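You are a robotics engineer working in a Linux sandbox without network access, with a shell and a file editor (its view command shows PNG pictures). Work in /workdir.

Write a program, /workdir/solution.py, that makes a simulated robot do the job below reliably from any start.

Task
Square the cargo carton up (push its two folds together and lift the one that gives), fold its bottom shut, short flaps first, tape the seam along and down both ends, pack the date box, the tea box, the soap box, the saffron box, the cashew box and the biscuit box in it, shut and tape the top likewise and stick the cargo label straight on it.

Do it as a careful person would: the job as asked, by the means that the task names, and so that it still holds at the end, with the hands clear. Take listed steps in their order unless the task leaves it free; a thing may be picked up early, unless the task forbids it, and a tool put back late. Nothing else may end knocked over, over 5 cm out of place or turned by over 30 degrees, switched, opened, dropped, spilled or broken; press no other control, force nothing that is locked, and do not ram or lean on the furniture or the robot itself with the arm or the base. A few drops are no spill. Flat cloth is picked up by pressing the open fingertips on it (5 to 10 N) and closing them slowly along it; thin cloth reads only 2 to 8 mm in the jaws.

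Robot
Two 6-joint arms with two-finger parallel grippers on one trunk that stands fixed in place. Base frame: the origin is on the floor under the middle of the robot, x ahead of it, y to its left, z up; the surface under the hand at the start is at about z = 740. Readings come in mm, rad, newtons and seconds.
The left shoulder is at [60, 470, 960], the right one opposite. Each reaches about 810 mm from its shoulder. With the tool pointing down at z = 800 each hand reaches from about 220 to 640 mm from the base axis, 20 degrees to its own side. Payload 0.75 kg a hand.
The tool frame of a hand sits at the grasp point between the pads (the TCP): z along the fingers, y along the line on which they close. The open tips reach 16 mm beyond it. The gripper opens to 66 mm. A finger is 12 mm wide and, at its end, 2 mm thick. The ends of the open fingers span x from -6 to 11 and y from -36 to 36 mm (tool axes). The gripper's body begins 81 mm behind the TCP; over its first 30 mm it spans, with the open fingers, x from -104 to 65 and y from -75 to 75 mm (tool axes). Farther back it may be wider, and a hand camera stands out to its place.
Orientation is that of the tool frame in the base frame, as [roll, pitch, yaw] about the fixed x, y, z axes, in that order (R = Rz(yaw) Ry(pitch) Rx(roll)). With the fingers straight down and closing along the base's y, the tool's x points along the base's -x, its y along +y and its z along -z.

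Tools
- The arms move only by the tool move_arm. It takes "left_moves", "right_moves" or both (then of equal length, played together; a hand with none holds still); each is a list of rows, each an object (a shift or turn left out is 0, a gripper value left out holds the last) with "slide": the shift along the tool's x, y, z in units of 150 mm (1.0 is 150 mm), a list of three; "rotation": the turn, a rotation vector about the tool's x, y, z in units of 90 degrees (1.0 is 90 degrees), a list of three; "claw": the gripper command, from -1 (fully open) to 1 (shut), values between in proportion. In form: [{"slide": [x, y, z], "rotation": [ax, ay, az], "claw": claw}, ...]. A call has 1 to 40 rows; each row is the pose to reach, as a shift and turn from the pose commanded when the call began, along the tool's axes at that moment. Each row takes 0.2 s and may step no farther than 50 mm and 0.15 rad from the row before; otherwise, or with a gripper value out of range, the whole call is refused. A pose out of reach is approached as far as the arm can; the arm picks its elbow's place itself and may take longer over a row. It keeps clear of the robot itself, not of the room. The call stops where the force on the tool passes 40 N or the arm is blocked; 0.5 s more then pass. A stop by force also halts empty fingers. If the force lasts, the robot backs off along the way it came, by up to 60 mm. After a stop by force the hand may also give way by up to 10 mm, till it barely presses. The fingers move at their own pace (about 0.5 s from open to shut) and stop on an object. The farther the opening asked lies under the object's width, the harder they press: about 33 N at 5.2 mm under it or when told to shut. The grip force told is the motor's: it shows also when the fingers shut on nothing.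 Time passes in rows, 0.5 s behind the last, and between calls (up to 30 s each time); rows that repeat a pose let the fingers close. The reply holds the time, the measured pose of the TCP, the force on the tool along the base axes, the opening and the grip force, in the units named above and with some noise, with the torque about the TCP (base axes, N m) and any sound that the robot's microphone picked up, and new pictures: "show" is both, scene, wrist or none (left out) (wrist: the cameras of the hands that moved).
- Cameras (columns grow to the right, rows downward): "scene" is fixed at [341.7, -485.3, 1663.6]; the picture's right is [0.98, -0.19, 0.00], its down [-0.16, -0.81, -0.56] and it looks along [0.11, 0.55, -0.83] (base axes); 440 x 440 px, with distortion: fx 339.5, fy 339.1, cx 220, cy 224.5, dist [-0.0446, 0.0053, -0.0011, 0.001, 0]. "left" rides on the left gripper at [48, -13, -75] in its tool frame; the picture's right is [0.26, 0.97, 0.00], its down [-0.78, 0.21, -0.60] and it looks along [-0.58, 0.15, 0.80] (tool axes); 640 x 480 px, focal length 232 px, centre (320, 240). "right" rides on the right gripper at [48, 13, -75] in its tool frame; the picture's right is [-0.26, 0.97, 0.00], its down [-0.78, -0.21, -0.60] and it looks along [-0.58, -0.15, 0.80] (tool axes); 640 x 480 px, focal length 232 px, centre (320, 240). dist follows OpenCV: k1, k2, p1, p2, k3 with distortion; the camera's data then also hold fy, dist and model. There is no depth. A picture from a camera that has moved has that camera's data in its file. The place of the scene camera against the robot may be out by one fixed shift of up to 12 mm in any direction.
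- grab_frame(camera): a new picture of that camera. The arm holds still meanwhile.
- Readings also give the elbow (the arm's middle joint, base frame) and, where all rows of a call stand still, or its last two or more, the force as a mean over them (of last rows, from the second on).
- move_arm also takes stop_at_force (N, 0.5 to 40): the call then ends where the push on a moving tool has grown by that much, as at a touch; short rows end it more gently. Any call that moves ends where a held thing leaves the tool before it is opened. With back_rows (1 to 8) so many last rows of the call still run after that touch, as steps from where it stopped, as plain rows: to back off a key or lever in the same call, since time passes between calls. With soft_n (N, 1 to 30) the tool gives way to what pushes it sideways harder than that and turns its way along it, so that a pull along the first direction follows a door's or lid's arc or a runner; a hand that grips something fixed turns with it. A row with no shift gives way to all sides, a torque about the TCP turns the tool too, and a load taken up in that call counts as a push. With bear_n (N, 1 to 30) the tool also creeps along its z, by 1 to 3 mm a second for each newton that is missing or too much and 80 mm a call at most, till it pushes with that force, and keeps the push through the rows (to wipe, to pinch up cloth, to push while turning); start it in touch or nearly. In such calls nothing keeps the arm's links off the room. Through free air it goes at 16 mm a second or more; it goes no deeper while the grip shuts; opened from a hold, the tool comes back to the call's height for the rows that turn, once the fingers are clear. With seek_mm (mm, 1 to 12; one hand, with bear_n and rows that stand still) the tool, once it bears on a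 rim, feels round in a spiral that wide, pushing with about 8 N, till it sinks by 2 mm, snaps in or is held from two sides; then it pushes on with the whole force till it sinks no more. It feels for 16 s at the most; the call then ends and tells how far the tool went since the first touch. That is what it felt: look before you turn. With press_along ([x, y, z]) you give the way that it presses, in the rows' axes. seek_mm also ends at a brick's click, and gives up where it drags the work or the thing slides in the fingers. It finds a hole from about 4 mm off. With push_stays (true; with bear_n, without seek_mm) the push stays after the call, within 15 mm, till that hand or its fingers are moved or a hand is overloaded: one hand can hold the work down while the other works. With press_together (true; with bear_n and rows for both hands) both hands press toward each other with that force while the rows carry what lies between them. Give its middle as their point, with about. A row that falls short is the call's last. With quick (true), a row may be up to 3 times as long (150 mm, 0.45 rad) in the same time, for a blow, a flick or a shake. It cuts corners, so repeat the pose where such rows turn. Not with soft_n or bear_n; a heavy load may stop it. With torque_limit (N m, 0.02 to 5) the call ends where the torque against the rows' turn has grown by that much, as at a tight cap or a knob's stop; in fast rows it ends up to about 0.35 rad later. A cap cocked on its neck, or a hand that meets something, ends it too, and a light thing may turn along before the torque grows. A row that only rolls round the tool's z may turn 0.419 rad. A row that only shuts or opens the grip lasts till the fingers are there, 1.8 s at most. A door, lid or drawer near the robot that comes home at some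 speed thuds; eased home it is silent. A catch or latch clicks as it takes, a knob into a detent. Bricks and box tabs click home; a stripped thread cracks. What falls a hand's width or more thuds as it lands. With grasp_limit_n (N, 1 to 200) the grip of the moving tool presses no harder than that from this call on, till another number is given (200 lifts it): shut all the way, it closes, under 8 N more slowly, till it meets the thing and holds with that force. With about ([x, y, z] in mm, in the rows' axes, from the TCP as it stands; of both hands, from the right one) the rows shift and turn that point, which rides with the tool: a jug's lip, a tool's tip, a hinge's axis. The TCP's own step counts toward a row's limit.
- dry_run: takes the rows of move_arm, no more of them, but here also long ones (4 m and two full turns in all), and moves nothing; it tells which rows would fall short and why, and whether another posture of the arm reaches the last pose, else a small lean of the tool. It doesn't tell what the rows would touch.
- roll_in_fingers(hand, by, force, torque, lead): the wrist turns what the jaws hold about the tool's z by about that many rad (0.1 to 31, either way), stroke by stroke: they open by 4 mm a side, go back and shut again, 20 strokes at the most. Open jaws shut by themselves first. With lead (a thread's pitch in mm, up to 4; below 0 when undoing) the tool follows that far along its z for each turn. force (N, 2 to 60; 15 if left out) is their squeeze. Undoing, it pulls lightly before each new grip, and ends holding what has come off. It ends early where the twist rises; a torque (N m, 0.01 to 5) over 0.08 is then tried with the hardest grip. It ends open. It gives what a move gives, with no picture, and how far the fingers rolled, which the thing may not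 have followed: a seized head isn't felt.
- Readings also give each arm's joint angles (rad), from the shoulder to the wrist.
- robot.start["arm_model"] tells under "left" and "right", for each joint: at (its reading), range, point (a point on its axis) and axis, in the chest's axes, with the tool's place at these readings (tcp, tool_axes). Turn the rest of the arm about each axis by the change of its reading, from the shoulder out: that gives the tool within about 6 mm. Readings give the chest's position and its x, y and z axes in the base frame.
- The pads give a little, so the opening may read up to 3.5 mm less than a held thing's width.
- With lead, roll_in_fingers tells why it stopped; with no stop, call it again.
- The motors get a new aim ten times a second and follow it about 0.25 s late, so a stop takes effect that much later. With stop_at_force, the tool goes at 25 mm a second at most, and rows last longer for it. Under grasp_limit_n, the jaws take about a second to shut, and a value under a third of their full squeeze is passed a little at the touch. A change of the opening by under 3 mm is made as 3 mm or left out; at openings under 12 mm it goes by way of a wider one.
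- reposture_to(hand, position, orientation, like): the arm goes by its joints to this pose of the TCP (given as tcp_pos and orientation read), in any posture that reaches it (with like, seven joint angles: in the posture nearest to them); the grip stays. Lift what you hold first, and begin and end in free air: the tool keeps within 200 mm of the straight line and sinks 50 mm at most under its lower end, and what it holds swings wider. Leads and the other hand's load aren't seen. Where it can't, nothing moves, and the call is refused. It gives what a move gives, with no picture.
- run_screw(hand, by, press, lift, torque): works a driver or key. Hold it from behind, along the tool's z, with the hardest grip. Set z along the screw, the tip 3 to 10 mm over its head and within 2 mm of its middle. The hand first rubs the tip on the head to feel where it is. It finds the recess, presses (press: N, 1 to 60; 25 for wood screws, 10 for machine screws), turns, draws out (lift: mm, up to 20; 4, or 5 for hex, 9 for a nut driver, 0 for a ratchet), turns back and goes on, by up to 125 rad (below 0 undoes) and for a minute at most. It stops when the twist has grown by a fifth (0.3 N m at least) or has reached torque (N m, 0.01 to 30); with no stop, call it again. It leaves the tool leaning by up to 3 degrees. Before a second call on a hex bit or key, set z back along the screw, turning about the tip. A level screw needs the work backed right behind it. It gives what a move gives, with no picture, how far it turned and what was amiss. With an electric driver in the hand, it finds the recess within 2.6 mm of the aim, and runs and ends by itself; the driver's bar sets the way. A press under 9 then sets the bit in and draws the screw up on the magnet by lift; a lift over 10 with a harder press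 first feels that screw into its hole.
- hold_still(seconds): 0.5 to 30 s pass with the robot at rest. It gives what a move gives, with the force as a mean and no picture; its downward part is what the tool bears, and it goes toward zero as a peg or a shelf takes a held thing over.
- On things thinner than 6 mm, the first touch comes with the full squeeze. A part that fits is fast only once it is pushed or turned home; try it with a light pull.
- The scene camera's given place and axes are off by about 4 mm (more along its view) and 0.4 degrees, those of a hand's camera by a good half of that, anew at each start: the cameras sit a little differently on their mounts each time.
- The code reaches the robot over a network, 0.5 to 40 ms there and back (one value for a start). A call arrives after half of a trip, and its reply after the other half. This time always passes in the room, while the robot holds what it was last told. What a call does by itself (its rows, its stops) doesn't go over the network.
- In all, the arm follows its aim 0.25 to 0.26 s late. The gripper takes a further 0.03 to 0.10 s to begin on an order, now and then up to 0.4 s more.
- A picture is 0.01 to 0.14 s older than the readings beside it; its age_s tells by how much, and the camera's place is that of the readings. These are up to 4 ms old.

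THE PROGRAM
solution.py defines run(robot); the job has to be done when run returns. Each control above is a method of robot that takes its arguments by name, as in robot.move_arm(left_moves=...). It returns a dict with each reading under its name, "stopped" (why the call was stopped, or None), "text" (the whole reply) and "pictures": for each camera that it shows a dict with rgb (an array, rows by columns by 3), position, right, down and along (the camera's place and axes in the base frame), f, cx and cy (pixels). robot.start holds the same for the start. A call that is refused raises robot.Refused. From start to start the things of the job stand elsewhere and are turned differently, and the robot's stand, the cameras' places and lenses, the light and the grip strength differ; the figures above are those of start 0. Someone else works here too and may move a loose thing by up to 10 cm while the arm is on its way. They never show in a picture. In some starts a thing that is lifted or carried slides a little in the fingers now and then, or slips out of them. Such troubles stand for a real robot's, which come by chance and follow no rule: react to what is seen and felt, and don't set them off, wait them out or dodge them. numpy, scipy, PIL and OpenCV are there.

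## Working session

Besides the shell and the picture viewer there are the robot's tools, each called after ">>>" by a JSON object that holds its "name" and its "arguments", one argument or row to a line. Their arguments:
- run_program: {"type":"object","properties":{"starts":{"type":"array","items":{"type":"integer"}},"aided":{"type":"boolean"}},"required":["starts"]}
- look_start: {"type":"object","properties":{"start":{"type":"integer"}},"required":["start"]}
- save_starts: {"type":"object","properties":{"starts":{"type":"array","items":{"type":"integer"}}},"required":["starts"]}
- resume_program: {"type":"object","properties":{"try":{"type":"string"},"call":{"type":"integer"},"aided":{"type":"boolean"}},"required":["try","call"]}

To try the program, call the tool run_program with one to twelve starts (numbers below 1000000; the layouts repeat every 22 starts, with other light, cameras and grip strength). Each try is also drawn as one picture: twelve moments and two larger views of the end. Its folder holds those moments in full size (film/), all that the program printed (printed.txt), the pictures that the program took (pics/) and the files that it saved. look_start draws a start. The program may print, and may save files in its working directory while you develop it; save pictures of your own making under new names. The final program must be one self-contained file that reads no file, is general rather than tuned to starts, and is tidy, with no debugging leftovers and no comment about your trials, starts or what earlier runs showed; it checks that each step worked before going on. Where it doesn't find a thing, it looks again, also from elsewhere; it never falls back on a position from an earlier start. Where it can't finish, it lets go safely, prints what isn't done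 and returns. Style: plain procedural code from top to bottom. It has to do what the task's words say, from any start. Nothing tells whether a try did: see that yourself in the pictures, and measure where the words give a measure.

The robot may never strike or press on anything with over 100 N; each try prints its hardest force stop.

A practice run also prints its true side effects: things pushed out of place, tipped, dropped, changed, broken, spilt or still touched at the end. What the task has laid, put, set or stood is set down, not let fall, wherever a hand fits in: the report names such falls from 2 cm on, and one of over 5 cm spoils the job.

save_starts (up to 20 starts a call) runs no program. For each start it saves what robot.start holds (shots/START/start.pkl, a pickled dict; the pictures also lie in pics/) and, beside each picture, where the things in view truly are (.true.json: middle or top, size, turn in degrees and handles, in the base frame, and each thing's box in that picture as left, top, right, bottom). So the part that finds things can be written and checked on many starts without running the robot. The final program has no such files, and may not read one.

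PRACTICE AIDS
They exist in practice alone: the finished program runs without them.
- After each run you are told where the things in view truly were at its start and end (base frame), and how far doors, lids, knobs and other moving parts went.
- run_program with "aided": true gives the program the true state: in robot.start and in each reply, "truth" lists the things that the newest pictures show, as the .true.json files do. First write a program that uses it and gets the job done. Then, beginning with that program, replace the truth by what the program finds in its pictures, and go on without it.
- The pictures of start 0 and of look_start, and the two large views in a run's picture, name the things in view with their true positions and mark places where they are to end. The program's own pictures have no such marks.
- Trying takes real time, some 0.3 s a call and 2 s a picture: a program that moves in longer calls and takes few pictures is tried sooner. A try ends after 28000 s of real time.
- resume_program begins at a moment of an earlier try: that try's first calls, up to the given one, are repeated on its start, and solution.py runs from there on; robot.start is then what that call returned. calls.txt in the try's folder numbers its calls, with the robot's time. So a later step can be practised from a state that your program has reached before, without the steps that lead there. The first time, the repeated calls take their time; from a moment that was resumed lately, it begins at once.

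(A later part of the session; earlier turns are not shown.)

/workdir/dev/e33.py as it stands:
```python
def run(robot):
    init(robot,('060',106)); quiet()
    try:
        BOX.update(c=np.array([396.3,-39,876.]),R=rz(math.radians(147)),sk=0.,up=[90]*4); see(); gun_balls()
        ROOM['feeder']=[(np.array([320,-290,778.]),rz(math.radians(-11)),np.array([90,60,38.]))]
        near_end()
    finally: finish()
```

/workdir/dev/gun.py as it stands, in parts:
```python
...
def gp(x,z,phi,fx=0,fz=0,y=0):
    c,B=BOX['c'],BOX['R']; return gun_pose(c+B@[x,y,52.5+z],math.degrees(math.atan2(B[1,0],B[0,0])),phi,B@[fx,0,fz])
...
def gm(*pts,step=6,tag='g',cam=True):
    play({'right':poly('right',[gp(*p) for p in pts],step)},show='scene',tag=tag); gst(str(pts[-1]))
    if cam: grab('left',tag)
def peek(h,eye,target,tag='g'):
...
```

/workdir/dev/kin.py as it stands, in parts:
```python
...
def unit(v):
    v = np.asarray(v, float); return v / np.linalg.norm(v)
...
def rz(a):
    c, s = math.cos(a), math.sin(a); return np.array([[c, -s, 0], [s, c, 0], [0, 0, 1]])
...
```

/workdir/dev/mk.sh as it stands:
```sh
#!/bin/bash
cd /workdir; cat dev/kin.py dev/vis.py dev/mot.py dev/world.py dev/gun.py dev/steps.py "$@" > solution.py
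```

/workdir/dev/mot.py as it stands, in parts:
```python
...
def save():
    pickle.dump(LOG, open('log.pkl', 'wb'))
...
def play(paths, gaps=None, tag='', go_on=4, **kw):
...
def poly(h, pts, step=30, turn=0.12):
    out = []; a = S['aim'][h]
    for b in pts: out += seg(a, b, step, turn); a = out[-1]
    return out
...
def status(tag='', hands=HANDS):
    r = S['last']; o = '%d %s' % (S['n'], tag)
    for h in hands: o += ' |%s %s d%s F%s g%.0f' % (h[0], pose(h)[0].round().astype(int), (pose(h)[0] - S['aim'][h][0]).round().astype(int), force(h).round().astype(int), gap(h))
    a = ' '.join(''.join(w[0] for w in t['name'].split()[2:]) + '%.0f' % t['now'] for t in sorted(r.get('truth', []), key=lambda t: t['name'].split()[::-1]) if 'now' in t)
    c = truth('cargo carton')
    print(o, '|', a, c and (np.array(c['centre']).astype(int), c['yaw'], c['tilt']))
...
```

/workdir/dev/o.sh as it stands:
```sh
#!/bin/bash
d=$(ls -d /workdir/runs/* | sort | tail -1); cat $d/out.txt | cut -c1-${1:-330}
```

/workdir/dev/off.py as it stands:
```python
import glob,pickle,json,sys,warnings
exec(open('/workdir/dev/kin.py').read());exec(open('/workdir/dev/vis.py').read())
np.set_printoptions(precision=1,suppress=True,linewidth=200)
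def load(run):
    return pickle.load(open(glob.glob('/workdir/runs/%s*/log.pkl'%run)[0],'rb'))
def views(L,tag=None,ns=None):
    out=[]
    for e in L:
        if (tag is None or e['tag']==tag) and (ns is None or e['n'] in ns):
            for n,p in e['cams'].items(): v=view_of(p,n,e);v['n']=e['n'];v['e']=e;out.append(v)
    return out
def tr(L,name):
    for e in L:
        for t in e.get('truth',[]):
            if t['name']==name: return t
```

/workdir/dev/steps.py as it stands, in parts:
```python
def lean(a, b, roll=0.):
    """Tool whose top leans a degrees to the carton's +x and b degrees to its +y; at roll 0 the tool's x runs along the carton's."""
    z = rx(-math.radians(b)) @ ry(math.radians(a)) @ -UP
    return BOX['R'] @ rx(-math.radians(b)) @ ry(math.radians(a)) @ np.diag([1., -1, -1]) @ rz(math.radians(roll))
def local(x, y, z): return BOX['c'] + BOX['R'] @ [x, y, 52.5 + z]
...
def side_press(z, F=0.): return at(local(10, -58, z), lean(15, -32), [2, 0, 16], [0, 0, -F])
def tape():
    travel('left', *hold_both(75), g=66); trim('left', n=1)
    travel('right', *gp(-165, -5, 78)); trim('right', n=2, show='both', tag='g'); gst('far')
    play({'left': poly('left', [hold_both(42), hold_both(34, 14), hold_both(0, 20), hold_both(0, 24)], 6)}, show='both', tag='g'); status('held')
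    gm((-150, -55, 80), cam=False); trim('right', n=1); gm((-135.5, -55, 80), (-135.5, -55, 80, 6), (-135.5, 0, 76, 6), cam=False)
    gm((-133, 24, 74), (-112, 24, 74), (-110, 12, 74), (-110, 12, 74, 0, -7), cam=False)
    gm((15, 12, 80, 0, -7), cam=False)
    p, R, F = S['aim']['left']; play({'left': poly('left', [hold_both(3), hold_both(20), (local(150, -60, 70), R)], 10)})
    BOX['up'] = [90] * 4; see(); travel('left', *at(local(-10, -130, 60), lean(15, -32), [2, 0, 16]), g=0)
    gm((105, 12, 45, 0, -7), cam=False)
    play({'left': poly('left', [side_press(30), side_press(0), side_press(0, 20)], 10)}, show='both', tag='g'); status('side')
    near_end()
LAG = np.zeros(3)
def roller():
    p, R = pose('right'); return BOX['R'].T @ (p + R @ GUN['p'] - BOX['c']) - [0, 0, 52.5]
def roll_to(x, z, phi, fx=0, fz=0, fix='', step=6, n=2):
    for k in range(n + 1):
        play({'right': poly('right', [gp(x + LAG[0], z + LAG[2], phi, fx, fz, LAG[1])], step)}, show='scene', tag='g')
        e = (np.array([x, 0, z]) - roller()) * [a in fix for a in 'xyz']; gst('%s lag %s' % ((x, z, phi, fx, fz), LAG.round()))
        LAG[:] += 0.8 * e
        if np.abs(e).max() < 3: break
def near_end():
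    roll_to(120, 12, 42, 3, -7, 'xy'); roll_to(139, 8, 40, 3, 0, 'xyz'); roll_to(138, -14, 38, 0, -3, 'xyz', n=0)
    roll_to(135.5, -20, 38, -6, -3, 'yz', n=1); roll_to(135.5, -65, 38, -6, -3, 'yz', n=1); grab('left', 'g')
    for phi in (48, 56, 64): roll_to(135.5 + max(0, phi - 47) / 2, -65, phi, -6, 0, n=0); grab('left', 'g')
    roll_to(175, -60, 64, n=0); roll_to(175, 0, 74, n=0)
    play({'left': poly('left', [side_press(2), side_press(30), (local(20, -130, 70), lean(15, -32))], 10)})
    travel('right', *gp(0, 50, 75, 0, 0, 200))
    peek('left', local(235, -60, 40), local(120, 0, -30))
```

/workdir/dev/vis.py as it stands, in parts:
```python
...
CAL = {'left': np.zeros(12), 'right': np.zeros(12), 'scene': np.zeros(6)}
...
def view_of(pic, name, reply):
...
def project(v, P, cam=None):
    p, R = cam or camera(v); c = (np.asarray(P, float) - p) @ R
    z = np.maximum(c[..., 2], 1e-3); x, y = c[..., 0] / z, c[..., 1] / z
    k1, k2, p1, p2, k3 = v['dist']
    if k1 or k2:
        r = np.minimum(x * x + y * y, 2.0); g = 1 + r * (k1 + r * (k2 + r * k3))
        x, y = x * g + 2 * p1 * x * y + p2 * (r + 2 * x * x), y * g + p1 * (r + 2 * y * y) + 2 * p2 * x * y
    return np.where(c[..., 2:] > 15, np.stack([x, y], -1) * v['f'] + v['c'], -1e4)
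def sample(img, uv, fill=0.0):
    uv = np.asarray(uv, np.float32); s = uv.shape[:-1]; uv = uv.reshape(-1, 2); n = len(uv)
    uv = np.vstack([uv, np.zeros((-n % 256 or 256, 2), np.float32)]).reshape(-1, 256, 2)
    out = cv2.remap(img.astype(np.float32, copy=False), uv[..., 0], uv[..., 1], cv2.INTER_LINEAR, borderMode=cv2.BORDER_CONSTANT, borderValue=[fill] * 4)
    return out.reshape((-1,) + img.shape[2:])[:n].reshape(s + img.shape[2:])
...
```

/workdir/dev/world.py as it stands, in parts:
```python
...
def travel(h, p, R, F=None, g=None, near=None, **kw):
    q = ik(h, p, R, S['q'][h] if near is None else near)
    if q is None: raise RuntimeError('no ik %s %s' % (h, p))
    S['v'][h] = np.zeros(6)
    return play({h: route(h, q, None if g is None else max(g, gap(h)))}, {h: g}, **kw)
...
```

>>> {"name": "resume_program", "arguments": {
  "try": "060_start18",
  "call": 106,
  "aided": true
}}

```text
start 18: the program ran to its end; ended at 288 s after 23 calls; force stops 0; side effects: parcel gun is still touched; picture: runs/061_start18/film.png
truly, at the start (base frame, mm): cargo carton middle [383.0, 102.0, 742.0], turned -86.0 degrees; date box middle [331.0, 334.0, 758.0], turned 96.0 degrees; cargo carton inside top [339.0, 99.0, 828.0], turned -86.0 degrees; tea box middle [611.0, 442.0, 760.0], turned 66.0 degrees; soap box middle [308.0, 450.0, 755.0], turned -153.0 degrees; saffron box middle [509.0, 342.0, 751.0], turned -74.0 degrees; cashew box middle [619.0, 307.0, 759.0], turned 99.0 degrees; biscuit box middle [452.0, 475.0, 757.0], turned -20.0 degrees; cargo label middle [292.0, -286.0, 815.0], turned -101.0 degrees; cargo carton back bottom flap middle [300.0, -74.0, 752.0], turned to 0.0 degrees (shut 90.0, open 0.0); cargo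 carton back wall middle [394.0, -68.0, 752.0], turned to 178.0 degrees (shut 90.0, open 0.0); cargo carton front bottom flap middle [289.0, 96.0, 742.0], turned to 0.0 degrees (shut 90.0, open 0.0); cargo carton left bottom flap middle [291.0, 131.0, 749.0], turned to 0.0 degrees (shut 90.0, open 0.0); cargo carton left wall middle [381.0, 137.0, 749.0], turned to 2.0 degrees (shut 90.0, open 0.0); cargo carton back top flap middle [488.0, -62.0, 752.0], turned to 0.0 degrees (shut 90.0, open 0.0); cargo carton front top flap middle [477.0, 108.0, 742.0], turned to 0.0 degrees (shut 90.0, open 0.0)
truly, at the end (base frame, mm): cargo carton middle [348.0, -107.0, 876.0], turned -33.0 degrees; date box middle [331.0, 334.0, 758.0], turned 96.0 degrees; cargo carton inside top [396.0, -35.0, 921.0], turned -33.0 degrees; tea box middle [611.0, 442.0, 760.0], turned 66.0 degrees; soap box middle [308.0, 450.0, 755.0], turned -153.0 degrees; saffron box middle [509.0, 342.0, 751.0], turned -74.0 degrees; cashew box middle [619.0, 307.0, 759.0], turned 99.0 degrees; biscuit box middle [452.0, 475.0, 757.0], turned -20.0 degrees; cargo label middle [290.0, -285.0, 815.0], turned -99.0 degrees; red tape gun middle [302.0, -215.0, 1124.0], turned -38.0 degrees; cargo carton left wall middle [297.0, 30.0, 876.0], turned to 87.8 degrees (shut 90.0, open 0.0); cargo carton left bottom flap middle [332.0, 5.0, 923.0], turned to 90.0 degrees (shut 90.0, open 0.0); cargo carton left top flap middle [297.0, 30.0, 787.0], turned to -0.0 degrees (shut 90.0, open 0.0); cargo carton back bottom flap middle [425.0, -2.0, 927.0], turned to 90.3 degrees (shut 90.0, open 0.0); cargo carton back wall middle [449.0, 34.0, 876.0], turned to 92.2 degrees (shut 90.0, open 0.0); cargo carton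 front bottom flap middle [372.0, -71.0, 927.0], turned to 90.2 degrees (shut 90.0, open 0.0)
truly, parts that move: cargo carton back bottom flap turns from 90 (shut) to 0 (open) degrees: 0 at the start, 0 to 90.3 on the way, 90.3 at the end; cargo carton back wall turns from 90 (shut) to 0 (open) degrees: 178 at the start, 91.9 to 178 on the way, 92.2 at the end; cargo carton front bottom flap turns from 90 (shut) to 0 (open) degrees: 0 at the start, 0 to 90.3 on the way, 90.2 at the end; cargo carton left bottom flap turns from 90 (shut) to 0 (open) degrees: 0 at the start, 0 to 90 on the way, 90 at the end; cargo carton left wall turns from 90 (shut) to 0 (open) degrees: 2 at the start, 2 to 88.1 on the way, 87.8 at the end; cargo carton back top flap turns from 90 (shut) to 0 (open) degrees: 0 at the start, -1.2 to 0.6 on the way, 0.6 at the end; cargo carton front top flap turns from 90 (shut) to 0 (open) degrees: 0 at the start, 0 to 0 on the way, 0 at the end; cargo carton right bottom flap turns from 90 (shut) to 0 (open) degrees: 88.8 at the start, 88.8 to 90 on the way, 90 at the end
```

```bash
cd /workdir/dev; ./o.sh 175
```

```text
carton [398.9 -37.8 876. ] -213.0 2.3
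108 (120, 12, 42, 3, -7) lag [0. 0. 0.] roller [136.   7.   8.] phi 42 lean 1 F [-5.  6. -7.] gap 21.7 handle [1. 5. 1.] None bbf90 lbf90 fbf90 ltf-0
109 (120, 12, 42, 3, -7) lag [-13.  -6.   0.] roller [134.  -0.   9.] phi 42 lean 2 F [ 4. -3. -0.] gap 21.7 handle [1. 4. 1.] None bbf90 lbf90 fbf90 ltf-0
110 g !! None ['heard: snap, rip']
110 (120, 12, 42, 3, -7) lag [-24.  -6.   0.] roller [135.  -2.   6.] phi 42 lean 3 F [ 9. -6.  2.] gap 21.7 handle [-0.  4.  2.] None bbf90 lbf90 fbf90 ltf-0
111 (139, 8, 40, 3, 0) lag [-36.  -4.   0.] roller [124.  -4.  16.] phi 40 lean 3 F [-1.  1. -4.] gap 21.7 handle [-1.  3.  2.] None bbf90 lbf90 fbf90 ltf-0
112 (139, 8, 40, 3, 0) lag [-24.  -1.  -7.] roller [129.  -0.  14.] phi 40 lean 3 F [-5.  5. -6.] gap 21.7 handle [-1.  4.  2.] None bbf90 lbf90 fbf90 ltf-0
113 (139, 8, 40, 3, 0) lag [-16.  -1. -11.] roller [135.   1.   9.] phi 40 lean 2 F [-5.  6. -6.] gap 21.7 handle [-1.  4.  3.] None bbf90 lbf90 fbf90 ltf-0
114 (138, -14, 38, 0, -3) lag [-13.  -2. -12.] roller [137.  -1. -16.] phi 39 lean 2 F [ 2. -2. -3.] gap 21.7 handle [-1.  5.  3.] None bbf90 lbf90 fbf90 ltf-0
115 g !! None ['heard: rip']
115 (135.5, -20, 38, -6, -3) lag [-13.  -1. -10.] roller [132.   1. -22.] phi 39 lean 1 F [ 7. -3. -3.] gap 22.0 handle [-2.  4.  3.] None bbf90 lbf90 fbf90 ltf-0
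116 g !! None ['heard: rip']
116 (135.5, -65, 38, -6, -3) lag [-13.  -2.  -8.] roller [132.  -0. -63.] phi 39 lean 1 F [ 4. -1. -3.] gap 22.0 handle [-2.  4.  3.] None bbf90 lbf90 fbf90 ltf-0
118 (136.0, -65, 48, -6, 0) lag [-13.  -2. -10.] roller [137.  -2. -66.] phi 48 lean 2 F [12. -5. -1.] gap 22.0 handle [-2.  2.  3.] None bbf90 lbf90 fbf90 ltf-0
120 (140.0, -65, 56, -6, 0) lag [-13.  -2. -10.] roller [146.  -4. -63.] phi 56 lean 2 F [10. -3.  0.] gap 22.0 handle [-3.  0.  3.] None bbf90 lbf90 fbf90 ltf-0
122 (144.0, -65, 64, -6, 0) lag [-13.  -2. -10.] roller [153.  -6. -58.] phi 65 lean 3 F [10. -4.  2.] gap 22.4 handle [-3.  0.  3.] None bbf90 lbf90 fbf90 ltf-0
124 (175, -60, 64, 0, 0) lag [-13.  -2. -10.] roller [163.  -1. -57.] phi 64 lean 1 F [-3.  5. -5.] gap 22.0 handle [-3.  2.  1.] None bbf90 lbf90 fbf90 ltf-0
125 (175, 0, 74, 0, 0) lag [-13.  -2. -10.] roller [167.   2. -13.] phi 73 lean 0 F [-0.  0. -5.] gap 22.0 handle [-3.  1.  2.] None bbf90 lbf90 fbf90 ltf-0
127  !! None ['heard: snap']
```

```bash
cd /workdir; python3 dev/up.py - 4 all 290,30,930 300 108,110,116,117,119,123,125,129,130
```

```text
/workdir/runs/061_start18 8 (1500, 600)
```

View /workdir/v.png

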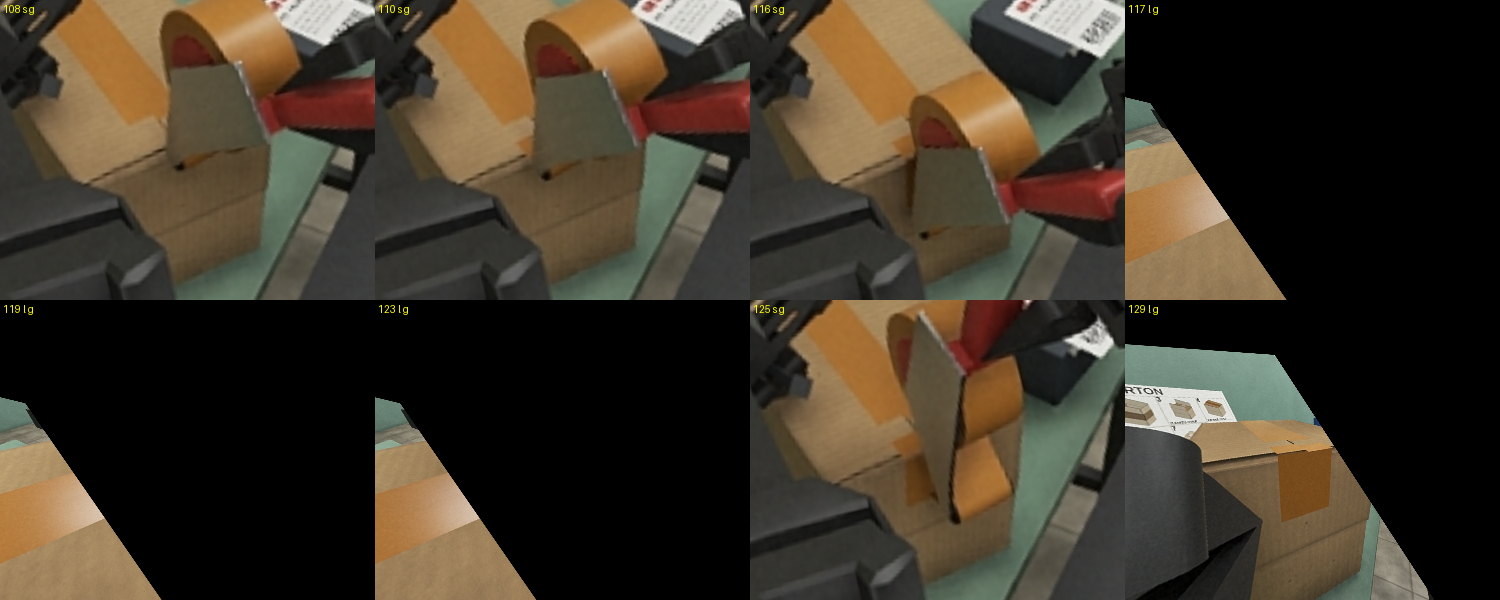

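```bash
cd /workdir; cat > /tmp/t.py <<'E'
exec(open('/workdir/dev/off.py').read())
from PIL import Image, ImageDraw
c=[]
for d in sorted(glob.glob('/workdir/runs/0[0-2]*/log.pkl')):
    try: L=pickle.load(open(d,'rb'))
    except Exception: continue
    for e in L:
        g=[t for t in e.get('truth',[]) if t['name']=='red tape gun' and t['tilt']<3]
        if not g or 'cal' not in e: continue
        for n,p in e['cams'].items():
            if n=='scene': continue
            CAL.update(e['cal']); g0=g[0]; G=rz(np.radians(g0['yaw'])); H=np.array(g0['handles'][0],float)
            eye=np.array(p['position']); T=H+G@[190,0,0]; dist=np.linalg.norm(eye-T); ang=np.degrees(np.arccos(unit(T-eye)@np.array(p['along'])))
            if ang<50: c.append((dist,np.degrees(np.arccos(unit(eye-T)[2])),d.split('/')[3],e['n'],n,e,H,G))
c.sort(key=lambda x:x[0]+3*x[1]); ims=[]
for dist,el,run,n,cam,e,H,G in c[:12]: print(run,n,cam,round(dist),round(el))
for dist,el,run,n,cam,e,H,G in c[:6:2]:
    CAL.update(e['cal']); v=view_of(e['cams'][cam],cam,e); a,b=np.meshgrid(np.arange(40,280,.5),np.arange(110,-90,-.5))
    im=Image.fromarray(sample(v['rgb'],project(v,H+a[...,None]*G[:,0]+b[...,None]*G[:,1]+[0,0,20])).astype(np.uint8)); d=ImageDraw.Draw(im)
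    for x,y in ((230.4,-35),(218,-8),(192,21),(125,26.4)): d.ellipse([(x-40)*2-3,(110-y)*2-3,(x-40)*2+3,(110-y)*2+3],outline=(0,255,255))
    ims.append(im)
W=Image.new('RGB',(480*3,400))
for k,i in enumerate(ims): W.paste(i,(k*480,0))
W.save('/workdir/v.png')
E
python3 /tmp/t.py
```

```text
014_start18 7 right 135 18
014_start18 10 right 166 18
014_start18 19 right 177 41
014_start18 22 right 205 56
015_start18 9 right 229 81
015_start18 12 right 228 82
015_start18 11 right 228 82
015_start18 10 right 229 82
015_start18 13 right 228 82
015_start18 3 right 288 70
014_start18 25 right 317 68
```

View /workdir/v.png

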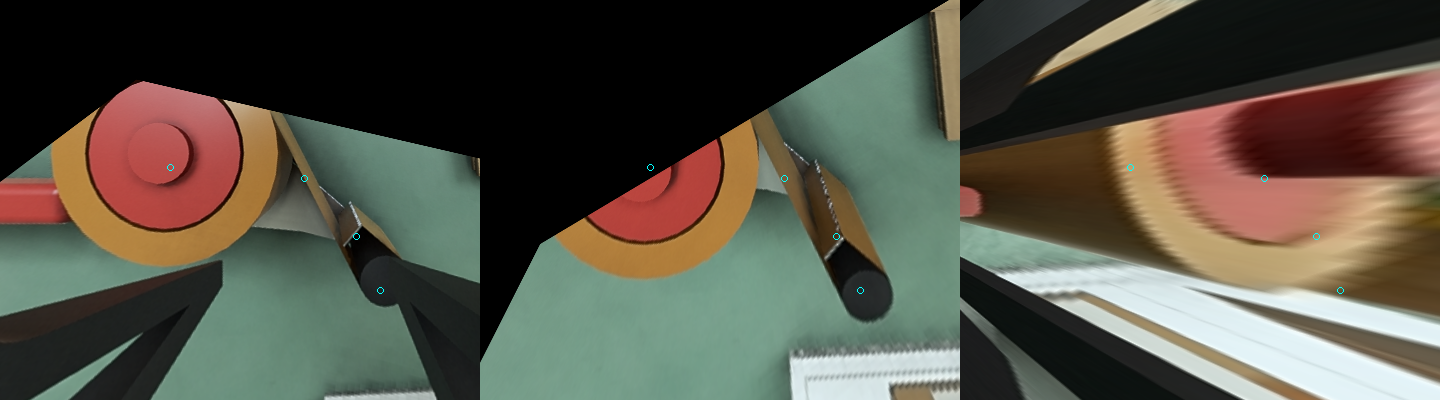

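```bash
cd /workdir; cat > /tmp/t.py <<'E'
exec(open('/workdir/dev/off.py').read())
from PIL import Image
best=[]
for d in sorted(glob.glob('/workdir/runs/0[0-1]*/log.pkl')):
    try: L=pickle.load(open(d,'rb'))
    except Exception: continue
    for e in L:
        for n,p in e.get('cams',{}).items():
            if n=='scene': continue
            a=p['rgb'].astype(int); w=((a.min(2)>150)&(a.max(2)-a.min(2)<35)).mean(); best.append((w,d,e['n'],n,p['rgb']))
best.sort(key=lambda x:-x[0])
for b in best[:6]: print(b[:4])
W=Image.new('RGB',(1600,600))
for k,b in enumerate(best[:2]): W.paste(Image.fromarray(b[4]).resize((800,600),Image.LANCZOS),(800*k,0))
W.save('/workdir/v.png')
E
python3 /tmp/t.py
```

```text
(np.float64(0.2710416666666667), '/workdir/runs/004_start0/log.pkl', 27, 'right')
(np.float64(0.2707649739583333), '/workdir/runs/004_start0/log.pkl', 17, 'left')
(np.float64(0.2505696614583333), '/workdir/runs/006_start0/log.pkl', 4, 'right')
(np.float64(0.22515299479166667), '/workdir/runs/005_start0/log.pkl', 28, 'right')
(np.float64(0.21184244791666668), '/workdir/runs/005_start0/log.pkl', 25, 'right')
(np.float64(0.19542643229166667), '/workdir/runs/005_start18/log.pkl', 26, 'right')
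```

View /workdir/v.png

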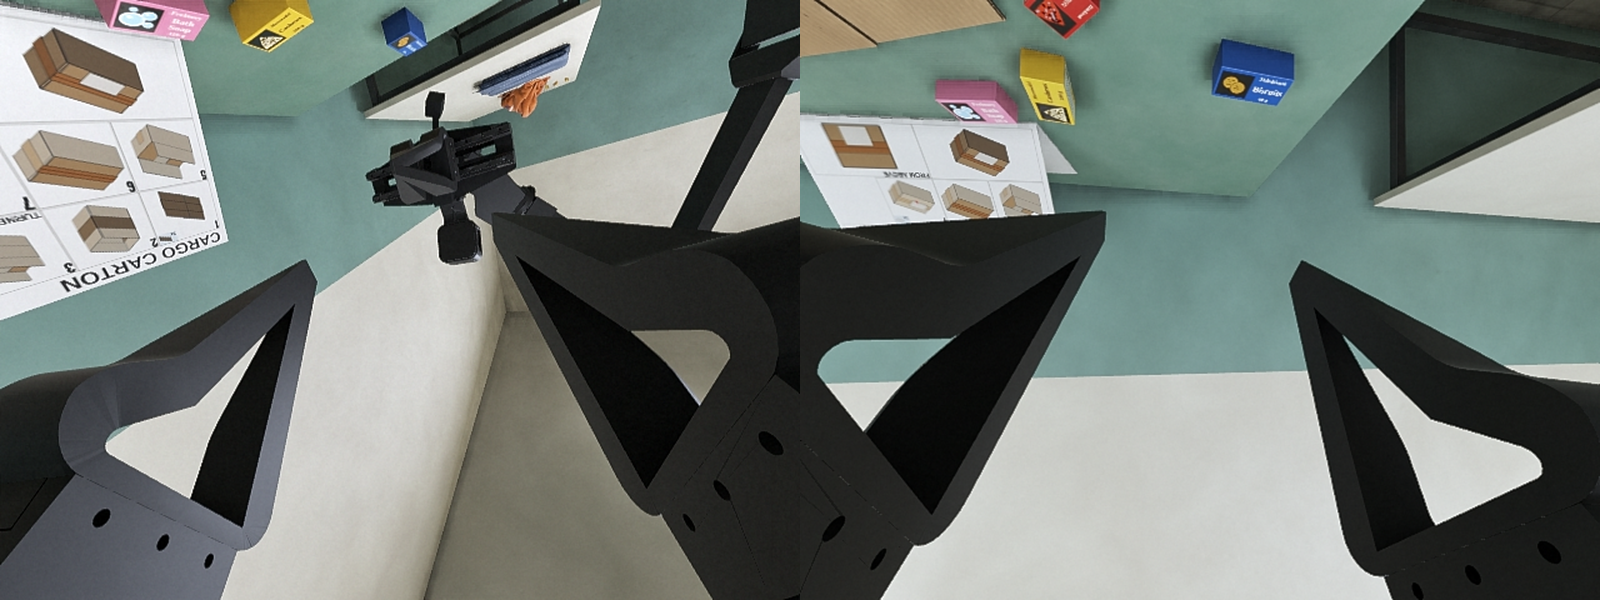

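```bash
cd /workdir/dev
python3 - <<'E'
s=open('steps.py').read()
i=s.index("    gm((105, 12, 45, 0, -7)"); j=s.index("    near_end()")
s=s[:i]+s[j:]
i=s.index("def near_end")
s=s[:i]+'''def near_end():
    roll_to(60, 12, 78, 0, -13, 'xy', n=0); roll_to(100, 12, 76, 0, -13, 'xy', n=0); roll_to(108, 12, 76, 0, -13, 'xy', n=0)
    play({'left': poly('left', [side_press(30), side_press(0), side_press(0, 20)], 10)}, show='both', tag='g'); status('side')
    roll_to(110, 12, 58, 0, -12, 'xy', n=0); roll_to(112, 12, 40, 0, -11, 'xy', n=0); x = 112
    for k in range(12):
        x += 5; roll_to(x, 12, 38, 0, -11, 'y', n=0, step=3)
        if roller()[2] < -2: break
    x0 = x; roll_to(x - 4, -8, 38, -7, -6, 'y', n=0, step=3)
    roll_to(x - 4, -45, 38, -7, -6, 'yz', n=0, step=4); roll_to(x - 4, -55, 38, -7, -6, 'yz', n=0, step=4)
    for phi in (46, 54, 62, 70): roll_to(x - 4 + max(0, phi - 47) / 2, -55, phi, -7, -4, n=0)
    roll_to(165, -70, 75, n=0); roll_to(200, -70, 75, n=0); roll_to(200, -20, 75, n=0)
    play({'left': poly('left', [side_press(2), side_press(30), (local(20, -130, 70), lean(15, -32))], 10)})
    travel('right', *gp(0, 50, 75, 0, 0, 200))
    peek('left', local(235, -60, 70), local(100, 0, -10)); peek('left', local(-130, -110, 130), local(-100, 0, 0))
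'''
open('steps.py','w').write(s)
E
sed -i "s/('060',106)/('060',104)/" e33.py; ./mk.sh dev/e33.py; python3 dry.py 18 -v 2>&1 | grep -v '^[0-9]' | cut -c1-200 | head -8; grep -n "travel\|^10[2-5]" ../runs/060*/calls.txt | cut -c1-150
```

```text
  dry 106 r 9 [ 66  15  65 -18  65   5] q4 63 far 542 arms 65 body 214 carton
  dry 107 r 8 [ 73  19  60 -23  68  10] q4 65 far 553 arms 68 body 213 carton
  dry 108 r 2 [ 74  20  58 -24  69  11] q4 69 far 555 arms 70 body 213 carton
  dry 109 l 22 [40 34 75 38 57  0] q4 57 far 551 arms -9 body 25 carton
  dry 110 r 11 [ 86  28  51 -44  77  16] q4 70 far 569 arms 1 body 211 carton
  dry 111 r 11 [ 95  39  45 -60  85  16] q4 78 far 580 arms 27 body 210 carton
  dry 112 r 4 [ 96  40  44 -62  86  16] q4 85 far 581 arms 41 body 212 carton
  dry 113 r 2 [ 97  41  42 -62  87  15] q4 86 far 584 arms 45 body 216 carton
102:102 234.3 s move_arm
103:103 234.3 s grab_frame
104:104 241.1 s move_arm
105:105 248.6 s move_arm
```

```bash
cd /workdir; ls; ls dev; wc -l dev/*.py
```

```text
dev
m1.png
m2.png
pics
runs
shots
solution.py
start0
v.png
cal.pkl
cal_free.pkl
camerr.py
dry.py
e1.py
e10.py
e11.py
e12.py
e13.py
e14.py
e15.py
e16.py
e17.py
e18.py
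e19.py
e2.py
e20.py
e21.py
e22.py
e23.py
e24.py
e25.py
e26.py
e27.py
e28.py
e29.py
e3.py
e30.py
e31.py
e32.py
e33.py
e4.py
e5.py
e6.py
e7.py
e8.py
e9.py
gun.py
kin.py
lib0.py
mk.sh
mont.py
mot.py
o.sh
off.py
steps.py
t.py
t2.py
t3.py
tpl.pkl
truecam.py
up.py
vis.py
world.py
   21 dev/camerr.py
   58 dev/dry.py
   26 dev/e1.py
   12 dev/e10.py
   20 dev/e11.py
   19 dev/e12.py
   12 dev/e13.py
   17 dev/e14.py
   13 dev/e15.py
   17 dev/e16.py
   15 dev/e17.py
   25 dev/e18.py
   20 dev/e19.py
   25 dev/e2.py
   15 dev/e20.py
    7 dev/e21.py
   13 dev/e22.py
   11 dev/e23.py
   33 dev/e24.py
   22 dev/e25.py
   12 dev/e26.py
   13 dev/e27.py
    6 dev/e28.py
    6 dev/e29.py
   26 dev/e3.py
    6 dev/e30.py
    7 dev/e31.py
    8 dev/e32.py
    7 dev/e33.py
   11 dev/e4.py
   20 dev/e5.py
   20 dev/e6.py
   14 dev/e7.py
   18 dev/e8.py
   14 dev/e9.py
   43 dev/gun.py
   50 dev/kin.py
   29 dev/lib0.py
   23 dev/mont.py
  171 dev/mot.py
   15 dev/off.py
  114 dev/steps.py
   51 dev/t.py
   10 dev/t2.py
   10 dev/t3.py
   77 dev/truecam.py
   20 dev/up.py
  128 dev/vis.py
   86 dev/world.py
 1416 total
```

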